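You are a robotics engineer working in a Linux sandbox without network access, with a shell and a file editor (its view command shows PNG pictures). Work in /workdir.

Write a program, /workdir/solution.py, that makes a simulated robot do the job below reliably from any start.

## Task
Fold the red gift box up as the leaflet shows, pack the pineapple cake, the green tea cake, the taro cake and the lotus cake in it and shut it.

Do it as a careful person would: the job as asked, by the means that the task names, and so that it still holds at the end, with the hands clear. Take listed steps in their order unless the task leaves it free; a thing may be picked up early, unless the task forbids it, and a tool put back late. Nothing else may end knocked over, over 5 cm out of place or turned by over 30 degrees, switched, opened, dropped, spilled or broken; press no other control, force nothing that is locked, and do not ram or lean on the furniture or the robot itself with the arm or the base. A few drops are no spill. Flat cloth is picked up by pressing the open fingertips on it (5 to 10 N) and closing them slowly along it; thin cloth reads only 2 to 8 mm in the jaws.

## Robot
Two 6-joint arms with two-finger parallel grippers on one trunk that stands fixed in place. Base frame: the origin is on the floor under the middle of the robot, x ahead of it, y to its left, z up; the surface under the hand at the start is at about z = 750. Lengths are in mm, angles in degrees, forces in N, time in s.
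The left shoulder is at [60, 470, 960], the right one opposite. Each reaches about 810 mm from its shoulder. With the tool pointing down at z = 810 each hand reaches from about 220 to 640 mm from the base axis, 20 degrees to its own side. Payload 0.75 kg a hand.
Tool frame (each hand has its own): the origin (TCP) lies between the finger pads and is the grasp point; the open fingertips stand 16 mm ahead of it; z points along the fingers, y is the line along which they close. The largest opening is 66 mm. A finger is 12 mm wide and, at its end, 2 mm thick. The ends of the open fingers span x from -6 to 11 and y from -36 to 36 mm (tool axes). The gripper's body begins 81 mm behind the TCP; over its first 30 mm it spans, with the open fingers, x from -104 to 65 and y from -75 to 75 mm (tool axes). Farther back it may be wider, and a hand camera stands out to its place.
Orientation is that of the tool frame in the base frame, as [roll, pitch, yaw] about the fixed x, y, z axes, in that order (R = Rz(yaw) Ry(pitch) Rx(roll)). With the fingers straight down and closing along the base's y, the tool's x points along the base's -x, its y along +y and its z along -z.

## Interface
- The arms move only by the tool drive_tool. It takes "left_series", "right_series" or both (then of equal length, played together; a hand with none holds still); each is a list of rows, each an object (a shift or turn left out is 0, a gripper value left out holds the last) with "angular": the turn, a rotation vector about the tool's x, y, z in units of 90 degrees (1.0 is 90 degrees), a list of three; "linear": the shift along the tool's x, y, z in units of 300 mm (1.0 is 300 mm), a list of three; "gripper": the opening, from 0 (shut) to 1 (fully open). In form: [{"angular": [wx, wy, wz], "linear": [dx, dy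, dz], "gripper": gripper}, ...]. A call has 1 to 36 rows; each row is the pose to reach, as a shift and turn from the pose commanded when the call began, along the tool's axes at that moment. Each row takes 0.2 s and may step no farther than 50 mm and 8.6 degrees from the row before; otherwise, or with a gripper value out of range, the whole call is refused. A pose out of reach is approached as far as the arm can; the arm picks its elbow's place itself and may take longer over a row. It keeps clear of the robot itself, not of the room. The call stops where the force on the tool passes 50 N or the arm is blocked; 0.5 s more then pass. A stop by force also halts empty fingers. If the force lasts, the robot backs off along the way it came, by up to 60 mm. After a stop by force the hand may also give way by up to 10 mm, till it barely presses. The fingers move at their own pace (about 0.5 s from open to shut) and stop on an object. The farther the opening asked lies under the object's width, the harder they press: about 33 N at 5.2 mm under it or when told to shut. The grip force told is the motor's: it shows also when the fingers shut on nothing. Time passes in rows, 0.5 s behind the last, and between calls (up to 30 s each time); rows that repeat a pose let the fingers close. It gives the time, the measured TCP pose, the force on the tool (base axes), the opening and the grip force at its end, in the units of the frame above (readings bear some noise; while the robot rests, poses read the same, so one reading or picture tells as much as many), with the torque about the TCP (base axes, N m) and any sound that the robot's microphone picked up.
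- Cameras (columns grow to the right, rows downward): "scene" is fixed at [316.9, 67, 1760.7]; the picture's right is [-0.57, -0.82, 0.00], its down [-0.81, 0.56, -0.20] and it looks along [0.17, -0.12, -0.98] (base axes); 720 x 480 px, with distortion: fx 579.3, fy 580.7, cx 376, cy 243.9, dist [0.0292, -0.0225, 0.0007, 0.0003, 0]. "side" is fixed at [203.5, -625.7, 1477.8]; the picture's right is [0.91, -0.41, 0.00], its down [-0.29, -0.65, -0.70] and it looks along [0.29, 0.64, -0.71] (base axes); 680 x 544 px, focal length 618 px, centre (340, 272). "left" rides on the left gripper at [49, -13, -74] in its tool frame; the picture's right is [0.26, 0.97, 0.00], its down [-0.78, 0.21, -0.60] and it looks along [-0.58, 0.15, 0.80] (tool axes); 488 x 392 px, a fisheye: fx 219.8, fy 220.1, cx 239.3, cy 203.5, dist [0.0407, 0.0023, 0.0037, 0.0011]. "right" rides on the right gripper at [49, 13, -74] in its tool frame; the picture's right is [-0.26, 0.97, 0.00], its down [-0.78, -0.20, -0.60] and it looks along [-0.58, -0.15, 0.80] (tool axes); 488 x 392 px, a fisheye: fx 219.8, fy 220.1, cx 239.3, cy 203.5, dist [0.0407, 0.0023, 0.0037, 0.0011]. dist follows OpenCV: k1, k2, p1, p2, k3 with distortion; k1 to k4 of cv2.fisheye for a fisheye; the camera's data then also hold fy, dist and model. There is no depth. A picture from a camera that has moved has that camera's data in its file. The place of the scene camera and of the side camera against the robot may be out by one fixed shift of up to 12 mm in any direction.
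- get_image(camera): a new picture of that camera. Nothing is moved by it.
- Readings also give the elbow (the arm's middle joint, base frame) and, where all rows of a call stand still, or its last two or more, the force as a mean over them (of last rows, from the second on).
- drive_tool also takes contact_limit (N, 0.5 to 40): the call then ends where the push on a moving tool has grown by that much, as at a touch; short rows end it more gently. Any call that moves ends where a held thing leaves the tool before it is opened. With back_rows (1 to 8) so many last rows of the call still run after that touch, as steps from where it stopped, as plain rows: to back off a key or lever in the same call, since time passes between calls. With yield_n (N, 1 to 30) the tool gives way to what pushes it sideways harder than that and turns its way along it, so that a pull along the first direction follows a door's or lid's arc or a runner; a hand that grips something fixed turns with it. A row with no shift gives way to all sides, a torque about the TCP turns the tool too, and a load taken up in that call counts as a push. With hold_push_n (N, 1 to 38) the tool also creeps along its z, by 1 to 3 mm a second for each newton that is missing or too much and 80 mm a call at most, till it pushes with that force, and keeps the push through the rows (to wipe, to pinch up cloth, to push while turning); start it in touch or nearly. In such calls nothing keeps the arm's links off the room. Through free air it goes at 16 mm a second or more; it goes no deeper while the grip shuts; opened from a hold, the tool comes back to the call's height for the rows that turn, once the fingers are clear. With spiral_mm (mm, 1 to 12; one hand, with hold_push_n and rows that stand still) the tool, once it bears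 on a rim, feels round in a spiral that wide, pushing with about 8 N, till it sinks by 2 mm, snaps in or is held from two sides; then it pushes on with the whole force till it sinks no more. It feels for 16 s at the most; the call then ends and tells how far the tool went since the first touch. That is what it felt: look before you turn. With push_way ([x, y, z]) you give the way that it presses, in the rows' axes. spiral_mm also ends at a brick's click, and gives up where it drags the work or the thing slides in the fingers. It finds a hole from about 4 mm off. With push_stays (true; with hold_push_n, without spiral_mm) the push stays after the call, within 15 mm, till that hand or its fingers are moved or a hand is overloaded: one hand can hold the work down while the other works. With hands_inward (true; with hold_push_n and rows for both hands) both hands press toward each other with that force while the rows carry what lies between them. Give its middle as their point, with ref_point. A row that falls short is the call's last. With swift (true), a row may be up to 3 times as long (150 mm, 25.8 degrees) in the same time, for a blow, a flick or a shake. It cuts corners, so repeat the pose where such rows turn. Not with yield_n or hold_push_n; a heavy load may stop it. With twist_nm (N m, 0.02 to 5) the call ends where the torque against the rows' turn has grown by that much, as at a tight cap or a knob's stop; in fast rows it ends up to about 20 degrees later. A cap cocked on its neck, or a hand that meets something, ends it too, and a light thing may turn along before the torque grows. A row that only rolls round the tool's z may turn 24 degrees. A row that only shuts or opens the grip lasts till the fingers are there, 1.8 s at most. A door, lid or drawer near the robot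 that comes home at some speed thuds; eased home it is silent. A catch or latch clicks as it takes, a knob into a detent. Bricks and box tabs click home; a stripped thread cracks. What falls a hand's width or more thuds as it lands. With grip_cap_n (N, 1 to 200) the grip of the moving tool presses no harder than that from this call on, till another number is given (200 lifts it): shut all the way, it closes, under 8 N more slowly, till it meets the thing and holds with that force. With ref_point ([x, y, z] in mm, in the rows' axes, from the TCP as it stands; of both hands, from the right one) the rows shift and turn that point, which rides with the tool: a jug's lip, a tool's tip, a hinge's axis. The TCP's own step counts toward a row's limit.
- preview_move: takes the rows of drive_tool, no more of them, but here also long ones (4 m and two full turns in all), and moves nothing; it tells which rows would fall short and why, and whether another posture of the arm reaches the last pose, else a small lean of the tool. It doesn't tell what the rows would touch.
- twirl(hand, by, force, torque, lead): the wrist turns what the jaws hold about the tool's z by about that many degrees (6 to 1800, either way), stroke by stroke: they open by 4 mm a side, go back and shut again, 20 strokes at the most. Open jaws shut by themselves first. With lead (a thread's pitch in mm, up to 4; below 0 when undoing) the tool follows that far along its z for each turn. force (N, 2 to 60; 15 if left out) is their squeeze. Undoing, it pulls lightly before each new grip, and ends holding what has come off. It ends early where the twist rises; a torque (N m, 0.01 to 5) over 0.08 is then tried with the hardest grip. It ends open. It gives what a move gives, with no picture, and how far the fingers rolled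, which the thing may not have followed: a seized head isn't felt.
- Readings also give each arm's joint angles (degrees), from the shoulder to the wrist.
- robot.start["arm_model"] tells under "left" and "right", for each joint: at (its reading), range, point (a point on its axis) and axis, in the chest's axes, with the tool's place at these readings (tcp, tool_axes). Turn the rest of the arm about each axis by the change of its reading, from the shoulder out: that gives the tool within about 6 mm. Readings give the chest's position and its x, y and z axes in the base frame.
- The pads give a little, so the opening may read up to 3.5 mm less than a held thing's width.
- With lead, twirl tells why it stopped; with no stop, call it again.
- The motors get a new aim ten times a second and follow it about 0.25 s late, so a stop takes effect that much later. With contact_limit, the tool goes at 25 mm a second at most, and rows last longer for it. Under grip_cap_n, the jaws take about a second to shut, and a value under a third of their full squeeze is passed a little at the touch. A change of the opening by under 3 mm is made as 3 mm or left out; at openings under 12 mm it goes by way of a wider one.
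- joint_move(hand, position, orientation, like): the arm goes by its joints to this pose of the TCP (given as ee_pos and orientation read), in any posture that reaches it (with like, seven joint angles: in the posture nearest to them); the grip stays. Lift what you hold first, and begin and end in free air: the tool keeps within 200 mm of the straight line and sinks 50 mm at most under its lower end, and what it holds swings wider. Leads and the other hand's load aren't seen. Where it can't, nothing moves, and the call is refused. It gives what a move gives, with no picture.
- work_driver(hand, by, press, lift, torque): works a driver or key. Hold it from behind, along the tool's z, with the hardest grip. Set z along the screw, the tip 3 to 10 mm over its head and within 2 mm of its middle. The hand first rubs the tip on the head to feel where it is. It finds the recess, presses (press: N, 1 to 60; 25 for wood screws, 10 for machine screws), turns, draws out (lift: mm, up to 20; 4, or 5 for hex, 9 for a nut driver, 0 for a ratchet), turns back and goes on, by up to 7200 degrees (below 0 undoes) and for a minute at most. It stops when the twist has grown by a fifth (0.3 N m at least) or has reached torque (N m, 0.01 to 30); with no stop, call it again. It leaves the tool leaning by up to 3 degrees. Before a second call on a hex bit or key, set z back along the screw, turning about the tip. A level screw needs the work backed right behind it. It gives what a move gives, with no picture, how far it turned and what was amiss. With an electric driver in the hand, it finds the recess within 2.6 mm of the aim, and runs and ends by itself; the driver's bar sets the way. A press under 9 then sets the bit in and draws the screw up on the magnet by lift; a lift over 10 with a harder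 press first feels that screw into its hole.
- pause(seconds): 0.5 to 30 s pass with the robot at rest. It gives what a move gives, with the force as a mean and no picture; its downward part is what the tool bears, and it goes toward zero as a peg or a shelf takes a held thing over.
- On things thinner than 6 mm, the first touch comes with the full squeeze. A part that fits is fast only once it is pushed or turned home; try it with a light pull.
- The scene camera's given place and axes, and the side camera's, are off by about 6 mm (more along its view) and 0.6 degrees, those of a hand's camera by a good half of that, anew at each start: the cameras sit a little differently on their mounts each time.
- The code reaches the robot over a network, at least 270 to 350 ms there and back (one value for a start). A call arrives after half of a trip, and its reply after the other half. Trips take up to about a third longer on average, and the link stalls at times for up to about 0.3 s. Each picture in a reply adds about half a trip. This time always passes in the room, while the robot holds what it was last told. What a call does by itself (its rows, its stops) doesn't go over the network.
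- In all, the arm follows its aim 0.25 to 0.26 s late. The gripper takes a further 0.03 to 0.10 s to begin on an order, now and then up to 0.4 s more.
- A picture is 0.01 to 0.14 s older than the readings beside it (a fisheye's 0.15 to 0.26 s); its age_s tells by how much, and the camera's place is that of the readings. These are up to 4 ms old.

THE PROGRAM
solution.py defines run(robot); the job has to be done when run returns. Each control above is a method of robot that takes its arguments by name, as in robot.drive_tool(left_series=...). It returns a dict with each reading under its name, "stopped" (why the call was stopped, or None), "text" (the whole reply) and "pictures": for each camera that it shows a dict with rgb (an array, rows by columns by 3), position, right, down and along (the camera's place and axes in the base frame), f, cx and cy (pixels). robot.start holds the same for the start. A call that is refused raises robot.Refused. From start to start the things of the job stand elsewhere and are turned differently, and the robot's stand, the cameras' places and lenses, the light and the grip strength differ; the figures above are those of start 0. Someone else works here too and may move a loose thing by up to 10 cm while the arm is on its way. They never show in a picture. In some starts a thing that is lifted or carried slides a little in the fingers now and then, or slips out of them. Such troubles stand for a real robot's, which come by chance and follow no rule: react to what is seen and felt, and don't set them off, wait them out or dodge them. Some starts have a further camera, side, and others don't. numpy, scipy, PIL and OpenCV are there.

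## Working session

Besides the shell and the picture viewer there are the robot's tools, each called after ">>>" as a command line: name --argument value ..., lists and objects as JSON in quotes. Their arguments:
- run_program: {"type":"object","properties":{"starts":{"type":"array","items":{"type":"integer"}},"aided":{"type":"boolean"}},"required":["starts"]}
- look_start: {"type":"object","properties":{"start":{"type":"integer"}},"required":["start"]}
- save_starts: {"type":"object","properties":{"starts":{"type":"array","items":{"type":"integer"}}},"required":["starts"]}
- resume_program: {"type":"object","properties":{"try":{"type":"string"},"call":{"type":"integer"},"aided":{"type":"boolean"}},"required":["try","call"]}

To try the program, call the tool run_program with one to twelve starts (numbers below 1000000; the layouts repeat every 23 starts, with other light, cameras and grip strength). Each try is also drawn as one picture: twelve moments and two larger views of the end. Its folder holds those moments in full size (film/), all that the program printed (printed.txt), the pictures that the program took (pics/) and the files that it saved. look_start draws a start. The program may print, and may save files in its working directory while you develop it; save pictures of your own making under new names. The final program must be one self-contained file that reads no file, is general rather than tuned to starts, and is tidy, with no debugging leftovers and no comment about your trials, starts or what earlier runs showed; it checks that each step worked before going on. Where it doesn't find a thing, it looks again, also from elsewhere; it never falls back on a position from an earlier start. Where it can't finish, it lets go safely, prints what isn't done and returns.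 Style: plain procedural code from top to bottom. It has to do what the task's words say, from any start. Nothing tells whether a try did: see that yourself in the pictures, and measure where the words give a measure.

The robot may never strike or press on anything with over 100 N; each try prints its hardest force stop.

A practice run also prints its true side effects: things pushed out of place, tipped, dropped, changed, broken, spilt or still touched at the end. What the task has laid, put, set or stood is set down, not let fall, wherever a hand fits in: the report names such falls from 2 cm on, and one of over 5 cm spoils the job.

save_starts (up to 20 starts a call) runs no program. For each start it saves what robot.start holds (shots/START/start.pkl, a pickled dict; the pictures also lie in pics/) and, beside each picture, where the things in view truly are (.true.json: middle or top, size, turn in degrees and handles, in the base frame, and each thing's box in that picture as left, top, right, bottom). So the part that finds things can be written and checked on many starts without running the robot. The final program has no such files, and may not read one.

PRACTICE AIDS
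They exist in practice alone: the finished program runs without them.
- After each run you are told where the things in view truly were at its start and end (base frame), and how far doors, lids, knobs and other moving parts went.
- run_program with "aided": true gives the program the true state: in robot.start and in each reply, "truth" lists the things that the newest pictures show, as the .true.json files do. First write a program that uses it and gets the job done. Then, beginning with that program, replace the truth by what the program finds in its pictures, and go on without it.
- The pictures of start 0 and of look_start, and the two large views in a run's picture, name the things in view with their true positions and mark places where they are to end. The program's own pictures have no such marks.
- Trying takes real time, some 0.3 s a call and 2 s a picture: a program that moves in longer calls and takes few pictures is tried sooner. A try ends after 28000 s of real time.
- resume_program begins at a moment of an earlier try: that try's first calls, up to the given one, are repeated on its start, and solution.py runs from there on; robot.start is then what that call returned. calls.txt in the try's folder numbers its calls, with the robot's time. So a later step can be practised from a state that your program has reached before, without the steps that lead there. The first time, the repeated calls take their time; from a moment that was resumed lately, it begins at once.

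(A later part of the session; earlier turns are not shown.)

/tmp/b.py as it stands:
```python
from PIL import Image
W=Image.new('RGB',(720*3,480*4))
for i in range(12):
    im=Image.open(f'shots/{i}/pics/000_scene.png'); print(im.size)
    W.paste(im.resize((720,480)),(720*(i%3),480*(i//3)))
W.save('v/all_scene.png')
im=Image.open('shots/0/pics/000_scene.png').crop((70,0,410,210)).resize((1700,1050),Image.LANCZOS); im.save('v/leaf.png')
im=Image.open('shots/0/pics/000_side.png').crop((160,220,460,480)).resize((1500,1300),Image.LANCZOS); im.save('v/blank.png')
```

```bash
cd /workdir; ls dev; wc -l dev/{k,b,m,c,v,t,s,dbg,mock,e9}.py
```

```text
an1.py
an2.py
an3.py
an4.py
b.py
c.py
common.py
dbg.py
e1.py
e2.py
e3.py
e4.py
e5.py
e6.py
e7.py
e8.py
e9.py
geo.py
k.py
l.sh
m.py
mk.sh
mock.py
mont.py
pk.sh
ref.npy
s.py
t.py
v.py
  113 dev/k.py
  122 dev/b.py
  169 dev/m.py
  136 dev/c.py
   75 dev/v.py
   98 dev/t.py
  164 dev/s.py
   56 dev/dbg.py
   41 dev/mock.py
   11 dev/e9.py
  985 total
```

```bash
cd /workdir/dev; cat k.py b.py m.py
```

```text
import numpy as np
import cv2
from scipy.optimize import least_squares
from scipy.spatial.transform import Rotation as Rot

HANDS = ("left", "right")
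SIDE = {"left": 1.0, "right": -1.0}
UPPER, FORE, WRIST = np.hypot(60.0, 300.0), 300.0, 199.7
BEND = np.arctan2(60.0, 300.0)


def unit(v):
    v = np.asarray(v, float)
    return v / np.linalg.norm(v)


def turn(axis, angle):
    """Homogeneous turn by angle (radians) about axis 0, 1 or 2."""
    i, j = (axis + 1) % 3, (axis + 2) % 3
    T = np.eye(4)
    T[i, i] = T[j, j] = np.cos(angle)
    T[j, i] = np.sin(angle)
    T[i, j] = -T[j, i]
    return T


def shift(x, y, z):
    T = np.eye(4)
    T[:3, 3] = x, y, z
    return T


def pose(R, p):
    T = np.eye(4)
    T[:3, :3], T[:3, 3] = R, p
    return T


def twist(v):
    return pose(cv2.Rodrigues(np.array(v[3:6], float))[0], v[:3])


def untwist(T):
    return np.r_[T[:3, 3], Rot.from_matrix(T[:3, :3]).as_rotvec()]


def inv(T):
    return pose(T[:3, :3].T, -T[:3, :3].T @ T[:3, 3])


def apply(T, P):
    return np.asarray(P, float) @ T[:3, :3].T + T[:3, 3]


def links(hand, q):
    """Frames after each of the six joints, then the tool frame."""
    s = SIDE[hand]
    out = [shift(60, 470 * s, 959.9) @ turn(2, -s * q[0])]
    out.append(out[-1] @ turn(1, q[1]))
    out.append(out[-1] @ shift(60, 0, 300) @ turn(1, q[2]))
    out.append(out[-1] @ turn(2, -s * q[3]))
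    out.append(out[-1] @ shift(0, 0, FORE) @ turn(1, q[4]))
    out.append(out[-1] @ turn(2, -s * q[5]))
    out.append(out[-1] @ shift(0, 0, WRIST))
    return out


def solve_joints(hand, T):
    """Joint angles for a tool pose, elbow up and wrist bent down; None if out of reach."""
    s = SIDE[hand]
    w = apply(T, [0, 0, -WRIST]) - [60, 470 * s, 959.9]
    d = np.linalg.norm(w)
    if d > UPPER + FORE - 0.5:
        return None
    q0 = -s * np.arctan2(w[1], w[0])
    q1 = np.arctan2(np.hypot(w[0], w[1]), w[2]) - np.arccos((UPPER ** 2 + d * d - FORE ** 2) / (2 * UPPER * d)) - BEND
    q2 = np.arccos((d * d - UPPER ** 2 - FORE ** 2) / (2 * UPPER * FORE)) + BEND
    M = (turn(2, -s * q0) @ turn(1, q1 + q2))[:3, :3].T @ T[:3, :3]
    return np.array([q0, q1, q2, -s * np.arctan2(M[1, 2], M[0, 2]), np.arccos(np.clip(M[2, 2], -1, 1)),
                     -s * np.arctan2(M[2, 1], -M[2, 0])])


def read_pose(reply, hand):
    return pose(Rot.from_euler("xyz", reply[hand + "_orientation"], degrees=True).as_matrix(), reply[hand + "_ee_pos"])


def read_joints(reply, hand):
    return np.radians(np.delete(reply[hand + "_joint angles"], 2))


def camera_pose(pic):
    R = Rot.from_matrix(np.c_[pic["right"], pic["down"], pic["along"]]).as_matrix()
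    return pose(R, pic["position"])


def project(pic, P):
    """Pixels of points given in the camera's own axes."""
    x, y, z = P[..., 0], P[..., 1], P[..., 2]
    k = pic.get("dist")
    if pic.get("model") == "fisheye":
        r = np.hypot(x, y) + 1e-9
        t = np.arctan2(r, z)
        g = t * np.polyval([k[3], k[2], k[1], k[0], 1], t * t) / r
        a, b = x * g, y * g
    else:
        z = np.maximum(z, 1.0)
        a, b = x / z, y / z
        if k is not None:
            r2 = np.minimum(a * a + b * b, 1.5)
            g = np.polyval([k[4], k[1], k[0], 1], r2)
            a, b = (a * g + 2 * k[2] * a * b + k[3] * (r2 + 2 * a * a),
                    b * g + k[2] * (r2 + 2 * b * b) + 2 * k[3] * a * b)
    return np.stack([pic["cx"] + pic["f"] * a, pic["cy"] + pic.get("fy", pic["f"]) * b], -1)


# ---------------------------------------------------------------- the box

def mirrored(half):
    return half + [(-u, v) for u, v in half[::-1]]


def make_panels():
    """name -> (parent, axis of the crease, its sense, its place, outline in the flat blank)."""
    notch = [(11 * np.sin(a), -107 + 11 * np.cos(a)) for a in np.radians([10, 30, 50, 70, 90])]
    panels = {
        "floor": (None, 0, 0, 0, mirrored([(88.3, -54), (88.3, 54)])),
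        "front": ("floor", 0, -1, -54, mirrored(notch + [(85, -107), (85, -54)])),
        "back": ("floor", 0, 1, 54, mirrored([(85, 54), (85, 107)])),
        "lid": ("back", 0, 1, 107, mirrored([(77, 107), (77, 211.4)])),
        "tuck": ("lid", 0, 1, 211.4, mirrored([(72, 211.4), (72, 238), (69.7, 246), (65, 252.5), (58, 256.7), (50, 258)])),
    }
    ear = [(85, 56), (131, 57), (135, 61), (135, 88.5), (110, 103), (85, 104.5)]
    wing = [(77, 108.5), (89, 113), (99, 121), (110, 135), (120.5, 154), (120.5, 189.5), (77, 204.5)]
    for s, n in ((1, "+"), (-1, "-")):
        for name, parent, at, outline in (
                ("outer", "floor", 88.3, [(88.3, -55), (142, -55), (142, 55), (88.3, 55)]),
                ("top", "outer" + n, 141.3, [(141.3, -51), (148.1, -51), (148.1, 51), (141.3, 51)]),
                ("inner", "top" + n, 148.1, [(148.1, -51), (199.3, -48), (199.3, 48), (148.1, 51)]),
                ("fear", "front", 85, [(u, -v) for u, v in ear[::-1]]),
                ("bear", "back", 85, ear),
                ("wing", "lid", 77, wing)):
            panels[name + n] = (parent, 1, -s, s * at, [(s * u, v) for u, v in outline[::s]])
    return panels


PANELS = make_panels()
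CARD = 3.0


def panel_frames(folds):
    """Where each panel of the flat blank lies in the box's frame, for fold angles in degrees."""
    frames = {}
    for name, (parent, axis, sense, at, _) in PANELS.items():
        if parent is None:
            frames[name] = np.eye(4)
            continue
        p = np.array([at * axis, at * (1 - axis), CARD / 2])
        frames[name] = frames[parent] @ shift(*p) @ turn(axis, sense * np.radians(folds.get(name, 0))) @ shift(*-p)
    return frames


def make_rims():
    """name -> points along the panel's outline and the outward direction at each."""
    rims = {}
    for name, panel in PANELS.items():
        corners = np.array(panel[4], float)
        points, normals, dense = [], [], []
        for a, b in zip(corners, np.roll(corners, -1, 0)):
            n = max(1, int(np.linalg.norm(b - a) / 5))
            d = unit(b - a)
            points += [np.r_[a + (b - a) * (i + 0.5) / n, 0] for i in range(n)]
            dense += [np.r_[a + (b - a) * i / n, 0] for i in range(n)]
            normals += [[d[1], -d[0], 0]] * n
        rims[name] = np.array(points), np.array(normals), np.array(dense)
    return rims


RIMS = make_rims()


def silhouette(pic, view, folds):
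    """Rim points of the model that lie on its outline in the picture: panel, point, pixel, outward direction."""
    frames = panel_frames(folds)
    h, w = pic["rgb"].shape[:2]
    mask = np.zeros((h, w), np.uint8)
    names, points, pixels, normals = [], [], [], []
    for name, (P, N, dense) in RIMS.items():
        T = view @ frames[name]
        for z in (0, CARD / 2, CARD):
            cv2.fillPoly(mask, [np.round(project(pic, apply(T, dense + [0, 0, z])) * 8).astype(np.int32)], 1, shift=3)
        low, high = project(pic, apply(T, P)), project(pic, apply(T, P + [0, 0, CARD]))
        along = project(pic, apply(T, P + np.cross([0, 0, 1], N))) - low
        n = np.c_[along[:, 1], -along[:, 0]] / (np.linalg.norm(along, axis=1)[:, None] + 1e-9)
        n *= np.sign(np.sum(n * (project(pic, apply(T, P + N)) - low), 1))[:, None]
        upper = np.sum((high - low) * n, 1) > 0
        names += [name] * len(P)
        points.append(P + np.outer(upper, [0, 0, CARD]))
        pixels.append(np.where(upper[:, None], high, low))
        normals.append(n)
    names, points, pixels, normals = np.array(names), np.vstack(points), np.vstack(pixels), np.vstack(normals)
    keep = np.all((pixels > 6) & (pixels < [w - 7, h - 7]), 1)
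    for step in (2, 4):
        at = np.clip(np.round(pixels + step * normals).astype(int), 0, [w - 1, h - 1])
        keep &= mask[at[:, 1], at[:, 0]] == 0
    return names[keep], points[keep], pixels[keep], normals[keep], mask


def redness(pic):
    """How much of each pixel is red card (0 to 1), and its brightness against the table's."""
    if "red" not in pic:
        rgb = cv2.GaussianBlur(pic["rgb"].astype(np.float32), (0, 0), 0.7)
        low = rgb.min(2)
        pale = rgb[(low > 0.55 * rgb.max(2)) & (low > 0.7 * np.percentile(low, 98))]
        rgb /= np.median(pale, 0) if len(pale) > 50 else 160.0
        rest = np.maximum(rgb[..., 1], 0.5 * (rgb[..., 1] + rgb[..., 2]))
        pic["even"] = rgb
        pic["red"] = (rgb[..., 0] - rest) / (rgb[..., 0] + rest + 0.15)
    return pic["red"], pic["even"]


def find_edges(pic, pixels, normals, reach):
    """For each outline point, how far outward the card really ends; NaN where that isn't seen."""
    red, even = redness(pic)
    steps = np.arange(-reach - 3, reach + 3.01, 0.5)
    at = (pixels[:, None] + steps[None, :, None] * normals[:, None]).astype(np.float32)
    r = cv2.remap(red, at[..., 0], at[..., 1], cv2.INTER_LINEAR)
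    g = cv2.remap(even[..., 1], at[..., 0], at[..., 1], cv2.INTER_LINEAR)
    slope = g[:, 7:-5] - g[:, 5:-7]
    good = (r[:, 1:-11] > 0.2) & (r[:, 11:-1] < 0.14) & (g[:, 11:-1] > 0.55) & (slope > 0.04)
    good &= (slope >= g[:, 8:-4] - g[:, 6:-6]) & (slope >= g[:, 6:-6] - g[:, 4:-8])
    best = np.argmin(np.where(good, np.abs(steps[6:-6]) - 10 * slope, 1e3), 1)
    rows = np.arange(len(pixels))
    a, b, c = (g[rows, best + 7 + k] - g[rows, best + 5 + k] for k in (-1, 0, 1))
    fine = 0.25 * (a - c) / np.minimum(a - 2 * b + c, -1e-6)
    return np.where(good[rows, best], steps[6:-6][best] + np.clip(fine, -0.5, 0.5), np.nan)


# ---------------------------------------------------------------- moving the arms

TIP = shift(2.5, 0, 16)
MASSES = [(1, 0.79, [20, 0, 226]), (2, 0.32, [0, 0, 106]), (3, 0.41, [0, 0, 251]), (4, 0.12, [0, 0, 47]),
          (5, 0.85, [-17, 0, 109])]
STIFFNESS = np.array([75.0, 340.0, 270.0, 70.0, 90.0, 15.0])
SAG = np.radians([0, 0.145, 0.09, 0.4, 0.3, 0])
DRAG = np.radians([0.16, 0.33, 0.42, 0.2, 0.2, 0.25])
DRAG_BY_LOAD = np.radians([0, 0.058, 0, 0, 0, 0])
HOME = np.radians([10, -5, 95, 0, 80, 0])
LOWEST = np.radians([-100, -95, 16, -160, 14, -165])
HIGHEST = np.radians([120, 67, 170, 160, 120, 165])

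STATE = {}
ARM = {}


class Trouble(Exception):
    """A step could not be done."""


def jacobian(hand, q, point=None, frames=None):
    """Shift (mm) and turn of a point on the arm for each radian of each joint."""
    frames = frames or links(hand, q)
    point = (frames[6] @ TIP)[:3, 3] if point is None else point
    axes = np.array([frames[i][:3, 1] if i in (1, 2, 4) else -SIDE[hand] * frames[i][:3, 2] for i in range(6)])
    return np.c_[np.cross(axes, point - np.array([F[:3, 3] for F in frames[:6]])), axes].T


def weight_torque(hand, q):
    frames = links(hand, q)
    return sum(-9.81e-3 * mass * jacobian(hand, q, apply(frames[k], at), frames)[2] * (np.arange(6) <= k)
               for k, mass, at in MASSES)


def tip_pose(hand, q=None):
    """Where the fingertips truly are."""
    arm = ARM[hand]
    return arm["base"] @ links(hand, (arm["q"] if q is None else q) + arm["offsets"])[6] @ TIP


def joints_for(hand, T):
    q = solve_joints(hand, inv(ARM[hand]["base"]) @ T @ inv(TIP))
    if q is None or np.any(q < LOWEST) or np.any(q > HIGHEST):
        raise Trouble("a place is out of the %s hand's reach %s" % (hand, q is not None and np.degrees(q)))
    return q - ARM[hand]["offsets"]


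def note(reply):
    STATE["reply"] = reply
    for hand in HANDS:
        q = read_joints(reply, hand)
        miss = read_pose(reply, hand)[:3, 3] - links(hand, q)[6][:3, 3]
        J = jacobian(hand, q)[:3]
        ARM[hand]["q"] = q + J.T @ np.linalg.solve(J @ J.T + 1e4 * np.eye(3), miss)
    return reply


def jump(hand, q):
    """Go to a posture by the joints. This also makes the commanded pose known again."""
    T = links(hand, q)[6]
    note(STATE["robot"].joint_move(hand=hand, position=T[:3, 3].tolist(),
                                   orientation=Rot.from_matrix(T[:3, :3]).as_euler("xyz", degrees=True).tolist()))
    ARM[hand].update(command=T, wanted=q, aim=tip_pose(hand, q), lean=np.zeros(6), trim=np.zeros(6), force=np.zeros(3))


def command_for(hand, T, force):
    """The pose to command so that the soft arm, with its sag and friction, gets to T and pushes there."""
    arm = ARM[hand]
    q = joints_for(hand, T)
    load = weight_torque(hand, q)
    arm["lean"] = np.clip(arm["lean"] + (q - arm["wanted"]) / np.radians(0.1), -1, 1)
    arm.update(wanted=q, aim=T, force=force)
    push = jacobian(hand, q)[:3].T @ force / 1000 / STIFFNESS
    return links(hand, q - SAG * load + arm["lean"] * (DRAG + DRAG_BY_LOAD * np.abs(load)) + push + arm["trim"])[6]


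def blend(A, B, t):
    step = untwist(inv(A) @ B)
    return A @ twist(step * t)


def send(commands, **options):
    """Play lists of (commanded pose, opening), one list a hand."""
    count = max(len(rows) for rows in commands.values())
    last = {hand: ARM[hand]["command"] for hand in commands}
    queue = []
    for i in range(count):
        goal = {hand: rows[min(i, len(rows) - 1)] for hand, rows in commands.items()}
        steps = [untwist(inv(last[hand]) @ goal[hand][0]) for hand in goal]
        n = 1 + int(max(max(np.linalg.norm(v[:3]) / 45, np.linalg.norm(v[3:]) / np.radians(8)) for v in steps))
        queue += [{hand: (blend(last[hand], T, (k + 1) / n), grip) for hand, (T, grip) in goal.items()} for k in range(n)]
        last = {hand: goal[hand][0] for hand in goal}
    while queue:
        n = 1
        while n < min(36, len(queue)) and all(np.linalg.norm(untwist(inv(ARM[hand]["command"]) @ T)[3:]) < 1.5 and
                                              np.linalg.norm((inv(ARM[hand]["command"]) @ T)[:3, 3]) < 295
                                              for hand, (T, _) in queue[n].items()):
            n += 1
        part, queue = queue[:n], queue[n:]
        series = {}
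        for hand in commands:
            steps = [untwist(inv(ARM[hand]["command"]) @ row[hand][0]) for row in part]
            series[hand + "_series"] = [{"linear": (v[:3] / 300).tolist(), "angular": (v[3:] / (np.pi / 2)).tolist(),
                                         "gripper": float(row[hand][1] / 66)} for v, row in zip(steps, part)]
        reply = note(STATE["robot"].drive_tool(**series, **options))
        for hand in commands:
            ARM[hand]["command"], ARM[hand]["grip"] = part[-1][hand]
        STATE["heard"] += [line for line in reply["text"].splitlines() if "click" in line or "sound" in line]
        if reply["stopped"]:
            raise Trouble("a move was stopped: %s" % reply["stopped"])


def route(hand, poses, speed=100, grip=None, force=(0, 0, 0)):
    """Commands along straight lines through the given fingertip poses, at a speed in mm/s."""
    arm = ARM[hand]
    poses = [arm["aim"]] + list(poses)
    steps = [untwist(inv(A) @ B) for A, B in zip(poses, poses[1:])]
    ends = np.cumsum([max(np.linalg.norm(v[:3]), 120 * np.linalg.norm(v[3:]), 1e-6) for v in steps])
    n = max(2, int(np.ceil(ends[-1] / (0.2 * speed))))
    marks = np.linspace(0, ends[-1], n + 1)[1:]
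    if ends[-1] / n > 5:
        marks = np.r_[marks[:-1], ends[-1] - np.array([0.35, 0.08, 0]) * ends[-1] / n]
    before, rows = arm["force"], []
    for k, t in enumerate(np.interp(marks, np.r_[0, ends], np.arange(len(poses)))):
        i = min(int(t), len(steps) - 1)
        push = before + (np.asarray(force) - before) * min(1, (k + 1) / 2)
        rows.append((command_for(hand, blend(poses[i], poses[i + 1], t - i), push), arm["grip"] if grip is None else grip))
    return rows


def move(hand, *poses, speed=100, grip=None, force=(0, 0, 0), **options):
    send({hand: route(hand, poses or [ARM[hand]["aim"]], speed, grip, force)}, **options)


def settle(hand, within=1.0):
    """In free air, work off what friction has left between the fingertips and their aim."""
    arm = ARM[hand]
    for _ in range(3):
        if np.linalg.norm(tip_pose(hand)[:3, 3] - arm["aim"][:3, 3]) < within:
            break
        miss = arm["wanted"] - arm["q"]
        off = np.abs(miss) * np.linalg.norm(jacobian(hand, arm["q"])[:3], axis=0) > 0.4 * within
        behind = off & (miss * arm["lean"] > 0) & (np.abs(arm["lean"]) > 0.9)
        arm["trim"] = np.clip(arm["trim"] + np.where(behind, miss, 0), -0.01, 0.01)
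        arm["lean"] = np.where(off, np.sign(miss), arm["lean"])
        move(hand)


def swing(hand, q, grip=None):
    """Commands that take the arm to a posture by its joints."""
    start = ARM[hand]["wanted"]
    n = 1 + int(np.max(np.abs(q - start)) / np.radians(5))
    ARM[hand]["trim"] = np.zeros(6)
    return route(hand, [tip_pose(hand, start + (q - start) * (i + 1) / n) for i in range(n)], 170, grip)


def begin(robot):
    STATE.update(robot=robot, heard=[], fixed={}, views=[], folds={})
    for hand in HANDS:
        mount = inv(read_pose(robot.start, hand) @ TIP) @ camera_pose(robot.start["pictures"][hand])
        ARM[hand] = dict(base=np.eye(4), offsets=np.zeros(6), given_mount=mount, mount=mount, grip=66.0)
    for name in ("scene", "side"):
        if name in robot.start["pictures"]:
            STATE["fixed"][name] = camera_pose(robot.start["pictures"][name])
    for hand in HANDS:
        jump(hand, HOME)
```

```bash
cd /workdir/dev; cat t.py s.py e9.py
```

```text
# ---------------------------------------------------------------- placing the hands

UP, AHEAD = np.array([0, 0, 1.0]), np.array([1.0, 0, 0])


def axes(z, x):
    z = unit(z)
    y = unit(np.cross(z, x))
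    return np.c_[np.cross(y, z), y, z]


def tool(p, z, x):
    return STATE["box"] @ pose(axes(z, x), p)


HAND_CORNERS = np.array([(x, s * y, z) for s in (1, -1) for x, y, z in
                         ((-30, 75, -97), (22, 75, -97), (-107, 22, -108), (-107, 22, -152), (63, 26, -85), (0, 36, 0))])


def reachable(hand, T):
    """Whether the arm gets there, with the hand clear of the robot's own platform."""
    corners = apply(T, HAND_CORNERS)
    if np.any((corners[:, 0] < 224) & (corners[:, 2] < 860)):
        return False
    try:
        return joints_for(hand, T) is not None
    except Trouble:
        return False


def leaning(hand, p, least=20):
    """A fingertip pose at p with the hand leaning to its own side, as upright as the reach allows."""
    for tilt in range(least, 46, 5):
        for ahead in (0, 0.2, 0.4):
            T = pose(axes([ahead, -SIDE[hand] * np.tan(np.radians(tilt)), -1], -AHEAD), p)
            if reachable(hand, shift(8, -8 * SIDE[hand], -5) @ T) and reachable(hand, shift(0, 0, 40) @ T):
                return T
    return None


def watching(hand):
    """A posture beside the box from which the hand's camera sees all of it."""
    middle = STATE["box"][:3, 3]
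    eye = np.array([middle[0] - 30, middle[1] + 230 * SIDE[hand], middle[2] + 270])
    view = axes(middle + [0, 0, 30] - eye, -SIDE[hand] * AHEAD)
    return joints_for(hand, pose(view, eye) @ turn(0, np.radians(-12)) @ inv(ARM[hand]["mount"]))


def look(**scans):
    """Step back, take a picture with every camera, and bring the model of the box up to date."""
    rows = {hand: swing(hand, watching(hand), 66) for hand in HANDS}
    send({hand: rows[hand] + rows[hand][-1:] for hand in HANDS})
    STATE["pics"] = [snap(name) for name in HANDS + tuple(STATE["fixed"])]
    return fit_box(STATE["pics"], scans)


def find_table():
    """How far ahead the table begins, in front of the robot."""
    pic = snap("scene")
    red, even = redness(pic)
    plan = from_above(pic, (even.min(2) > 0.6).astype(np.float32), STATE["box"][2, 3], 5.0)
    plan = cv2.morphologyEx((plan > 0.5).astype(np.uint8), cv2.MORPH_OPEN, np.ones((7, 7)))[:, 60:240]
    hull = cv2.fillConvexPoly(np.zeros_like(plan), cv2.convexHull(cv2.findNonZero(plan)), 1)
    STATE["edge"] = 5.0 * np.argmax(hull[:, 70:111].all(1))


def slide_blank(goal):
    """Drag the flat blank to a pose with the fingertips of both hands, in strokes."""
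    middle = shift(0, 42, 0)
    spots = [(u, v) for v, wide in ((-80, 110), (-30, 180), (30, 180), (80, 110), (130, 70), (175, 100), (235, 50))
             for u in np.linspace(-wide, wide, 1 + wide // 20)]
    for _ in range(7):
        start = STATE["box"] @ middle
        way = untwist(inv(start) @ goal @ middle)
        if np.linalg.norm(way[:2]) < 15 and abs(way[5]) < 0.1:
            return
        for share in (1, 0.7, 0.5, 0.35, 0.2):
            path = [start @ twist(way * share * t) @ inv(middle) for t in np.linspace(0, 1, 7)]
            tracks = [np.array([apply(T, [u, v, CARD + 1]) for T in path]) for u, v in spots]
            tracks = [P for P in tracks if max(295, STATE["edge"] + 20) < P[:, 0].min() and P[:, 0].max() < goal[0, 3] + 130]
            usable = [[P for P in tracks if all(leaning(hand, p) is not None for p in P[::3])] for hand in HANDS]
            pairs = [(np.min(P[:, 1] - Q[:, 1]), P, Q) for P in usable[0] for Q in usable[1]]
            apart, *pair = max(pairs, key=lambda pair: pair[0], default=[0])
            if apart > 170:
                break
        else:
            raise Trouble("the blank can't be reached with both hands")
        poses = {hand: [leaning(hand, p) for p in P] for hand, P in zip(HANDS, pair)}
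        send({hand: swing(hand, joints_for(hand, shift(0, 0, 40) @ poses[hand][0]), 0) for hand in HANDS})
        send({hand: route(hand, poses[hand][:1], 50) + route(hand, poses[hand][:1], force=-8 * UP) for hand in HANDS})
        send({hand: [(command_for(hand, blend(A, B, t), 2 * unit(B[:3, 3] - A[:3, 3]) - 8 * UP), 0)
                     for A, B in zip(poses[hand], poses[hand][1:]) for t in (0.33, 0.67, 1)] for hand in HANDS})
        send({hand: route(hand, [poses[hand][-1]]) + route(hand, [shift(0, 0, 40) @ poses[hand][-1]]) for hand in HANDS})
        STATE["box"] = path[-1]
        look()
    raise Trouble("the blank doesn't slide into place")


# ---------------------------------------------------------------- folding

def other(hand):
    return HANDS[hand == "left"]


def go(hand, T, grip=None):
    """Swing the hand through the air to a pose."""
    send({hand: swing(hand, joints_for(hand, T), grip)})


def hold(hand, u, v, tilt=25):
    """Press the card onto the table with the shut fingertips."""
    T = leaning(hand, apply(STATE["box"], [u, v, CARD + 1.5]), tilt)
    if T is None:
        raise Trouble("the box is out of reach")
    go(hand, shift(0, 0, 80) @ T, 0)
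    send({hand: route(hand, [shift(0, 0, 10) @ T]) + route(hand, [T], 25) + route(hand, [T], force=-18 * UP)})


def let_go(hand, height=80):
    send({hand: route(hand, [ARM[hand]["aim"]]) + route(hand, [shift(0, 0, height) @ ARM[hand]["aim"]])})


def crease(name, along=0.0):
    """Frame on the table under a crease of the flat blank, with x toward the flap's free edge."""
    _, axis, sense, at, _ = PANELS[name]
    return STATE["box"] @ (level(at, along, 0, np.pi * (sense > 0)) if axis else level(along, at, 0, sense * np.pi / 2))


def beside(frame, x, z, tilt, grip=0):
    """The hand, leaning away from a crease by tilt, with the inner edge of its lower fingertip at x, z."""
    T = frame @ shift(x, 0, z) @ turn(1, np.radians(tilt)) @ shift(-grip / 2, 0, 0)
    return T @ pose(axes(-UP, [0, -np.sign(frame[0, 1]), 0]), np.zeros(3))


def pry(hand, frame, length, angle):
    """Lift a flap that lies flat: a fingertip presses on its cut edge and carries that round the crease."""
    out = frame[:3, 0]
    go(hand, beside(frame, length + 3, 60, 14, 66), 66)
    move(hand, beside(frame, length + 3, 8, 14, 66))
    settle(hand)
    rows = route(hand, [beside(frame, length + 3, -1.5, 14, 66)], 20, force=-3 * UP)
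    rows += rows[-1:] + route(hand, [beside(frame, length, -1.5, 14, 66)], force=-11 * out - 3 * UP)
    rows += route(hand, [beside(frame, length - 2, 3, 14, 66)], 3.5, force=-11 * out - 2 * UP)
    send({hand: rows}); rows=[]; where(hand)
    for a in np.radians(angle) * np.array([0.1, 0.2, 0.33, 0.46, 0.6, 0.74, 0.88, 1, 1]):
        T = beside(frame, length * np.cos(a), length * np.sin(a), 14, 66)
        push = -10 * (np.cos(a) * out + np.sin(a) * UP) + 200 / length * (np.cos(a) * UP - np.sin(a) * out)
        rows.append((command_for(hand, T, push), 66))
    send({hand: rows}); where(hand); peek('top',[hand])
    move(hand, beside(frame, (length + 15) * np.cos(a), (length + 15) * np.sin(a), 14, 66))


def push_over(hand, frame, length, angle, tilt=14):
    """Where the shut fingertips keep a flap at an angle: under its edge at first, then on its face."""
    a, t = np.radians(angle), np.radians(tilt)
    under = np.clip((90 - tilt - angle) / 20, 0, 1)
    x, z = np.array([np.cos(a), np.sin(a)]) * (length - 9 * (1 - under)) + 3 * np.array([np.sin(a), -0.6 * np.cos(a)])
    return beside(frame, x - 9 * under * np.sin(t) + 3 * under, z + CARD / 2 - 9 * under * np.cos(t), tilt)


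def pinching(name, point, way, **folds):
    """The fingertips on either face of a panel at a point of it, having come from its edge along way."""
    T = STATE["box"] @ panel_frames({**STATE["folds"], **folds})[name] @ shift(*point, CARD / 2)
    z = T[:3, :2] @ way
    x = np.cross(T[:3, 2], z)
    return pose(axes(z, -x * np.sign(x[0])), T[:3, 3])


def press_back_wall(hand, angle):
    """Work the back wall up and over to an angle, with the lid as its lever."""
    def at(back, slope):
        return pinching("lid", (0, 183), (0, -1), back=back, lid=slope - back)

    back = STATE["folds"]["back"]
    slope = back + STATE["folds"]["lid"]
    T = at(back, max(slope, 38))
    go(hand, shift(0, 0, 60) @ T @ shift(0, 0, -125), 66)
    move(hand, T @ shift(0, 0, -110), T)
    move(hand, grip=0)
    path = [(back, max(slope, 38))] + [step for step in ((45, 55), (70, 55), (120, 48), (170, 62)) if back < step[0]]
    angles = np.linspace(back, angle, 2 + int((angle - back) / 8))
    rows = []
    for a in angles:
        push = np.interp(a, [0, 60, 140, 170], [2, 7, 8, 13]) * (np.cos(np.radians(a)) * UP - np.sin(np.radians(a)) * STATE["box"][:3, 1])
        rows.append((command_for(hand, at(a, np.interp(a, *zip(*path))), push), 0))
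        if len(rows)==6: send({hand: rows}); rows=[]; where(hand); peek('a%d'%a,['scene'])
    send({hand: rows + rows[-1:]})
    where(hand); peek('end',['scene'])
    move(hand, *[at(a, np.interp(a, [90, 170], [40, 62])) for a in np.linspace(angle, 90, 8)])
    move(hand, grip=66)
    move(hand, ARM[hand]["aim"] @ shift(0, 0, -110))


def press_front_wall(hand, angle):
    """Push the front wall, which is off the table already, up and over to an angle."""
    frame = crease("front", 28 * np.sign(STATE["box"][0, 0]))
    start = STATE["folds"]["front"] - 3
    assert start > 14
    T = push_over(hand, frame, 53, start, 30)
    go(hand, shift(*(20 * frame[:3, 0] + 60 * UP)) @ T, 0)
    move(hand, shift(*(15 * frame[:3, 0])) @ T)
    rows = []
    for a in np.linspace(start, angle, 2 + int((angle - start) / 8)):
        push = np.interp(a, [30, 140, 170], [2, 4, 9]) * (np.cos(np.radians(a)) * UP - np.sin(np.radians(a)) * frame[:3, 0])
        rows.append((command_for(hand, push_over(hand, frame, 53, a, 30), push), 0))
        if len(rows)==6: send({hand: rows}); rows=[]; where(hand); peek('a%d'%a,['scene',hand])
    send({hand: rows + rows[-1:]})
    where(hand); peek('end',['scene',hand])
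    move(hand, *[push_over(hand, frame, 53, a, 30) for a in np.linspace(angle, 70, 8)])
    let_go(hand)


def turn_box(hand, goal):
    """Take the box by its front wall and slide it round on the table to a pose."""
    start = STATE["box"]
    angle = untwist(inv(start) @ goal)[5]
    path = [shift(*(t * (goal - start)[:3, 3])) @ start @ turn(2, t * angle) for t in np.linspace(0, 1, 13)]
    wall = panel_frames(STATE["folds"])["front"]
    choices = []
    for u in (0, -30, 30):
        for slant in (0, -0.25, 0.25, -0.5, 0.5):
            for flip in (1, -1):
                grasp = wall @ pose(axes([slant, 1, 0], [flip, 0, 0]), [u, -74, CARD / 2])
                if all(reachable(hand, T @ grasp @ shift(0, 0, z)) for T in path for z in (3, -50)):
                    roll = max(abs(joints_for(hand, T @ grasp)[5]) for T in path)
                    choices.append((abs(u) / 60 + abs(slant) + roll, grasp))
    if not choices:
        raise Trouble("the box can't be turned from here")
    grasp = min(choices, key=lambda choice: choice[0])[1]
    go(hand, start @ grasp @ shift(0, 0, -70), 30)
    move(hand, start @ grasp)
    move(hand, grip=0)
    move(hand, *[shift(0, 0, 1) @ T @ grasp for T in path], speed=80)
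    settle(hand, 2)
    move(hand, grip=30)
    move(hand, goal @ grasp @ shift(0, 0, -70))
    STATE["box"] = goal


def fold_ear(hand, name):
    """Sweep an ear of a standing wall inward with the fingertips, far enough that it stays square."""
    s, end = -PANELS[name][2], 1 if name[0] == "b" else -1
    toward = -STATE["box"][0, :3]

    def at(angle, radius=38):
        F = panel_frames({**STATE["folds"], name: angle})[name]
        p = apply(F, [s * (85 + radius), end * 69, -np.interp(angle, [0, 90], [8, 4])])
        lean = [-s * np.interp(angle, [30, 130], [0.8, 0.3]), end * np.interp(angle, [70, 150], [0, 0.55]), -1]
        return tool([p[0], p[1], 14], lean, toward), STATE["box"][:3, :3] @ F[:3, 2]

    start = STATE["folds"][name] - 10
    go(hand, shift(0, 0, 70) @ at(start, 65)[0], 0)
    move(hand, at(start, 65)[0], at(start)[0])
    rows = []
    for angle in np.linspace(start, 175, 24):
        T, push = at(angle)
        rows.append((command_for(hand, T, 2 * push), 0))
        if len(rows)==8: send({hand: rows}); rows=[]; where(hand); peek('a%d'%angle,['scene',hand])
    move(hand, at(150)[0], at(120)[0], at(100)[0], shift(0, 0, 70) @ at(90)[0])
    STATE["folds"][name] = 88
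def main(robot):
    restore(robot,'023_start21/up')
    turn_box('right',level(390,0,STATE['box'][2,3],np.pi/2))
    look()
    checkpoint('N')
    for h,n,s in (('left','+',1),('right','-',-1)):
        hold(other(h),-45*s,0,15)
        fold_ear(h,'fear'+n); fold_ear(h,'bear'+n)
        let_go(other(h))
        look(**{'fear'+n:(40,120),'bear'+n:(40,120)})
    checkpoint('ears')
```

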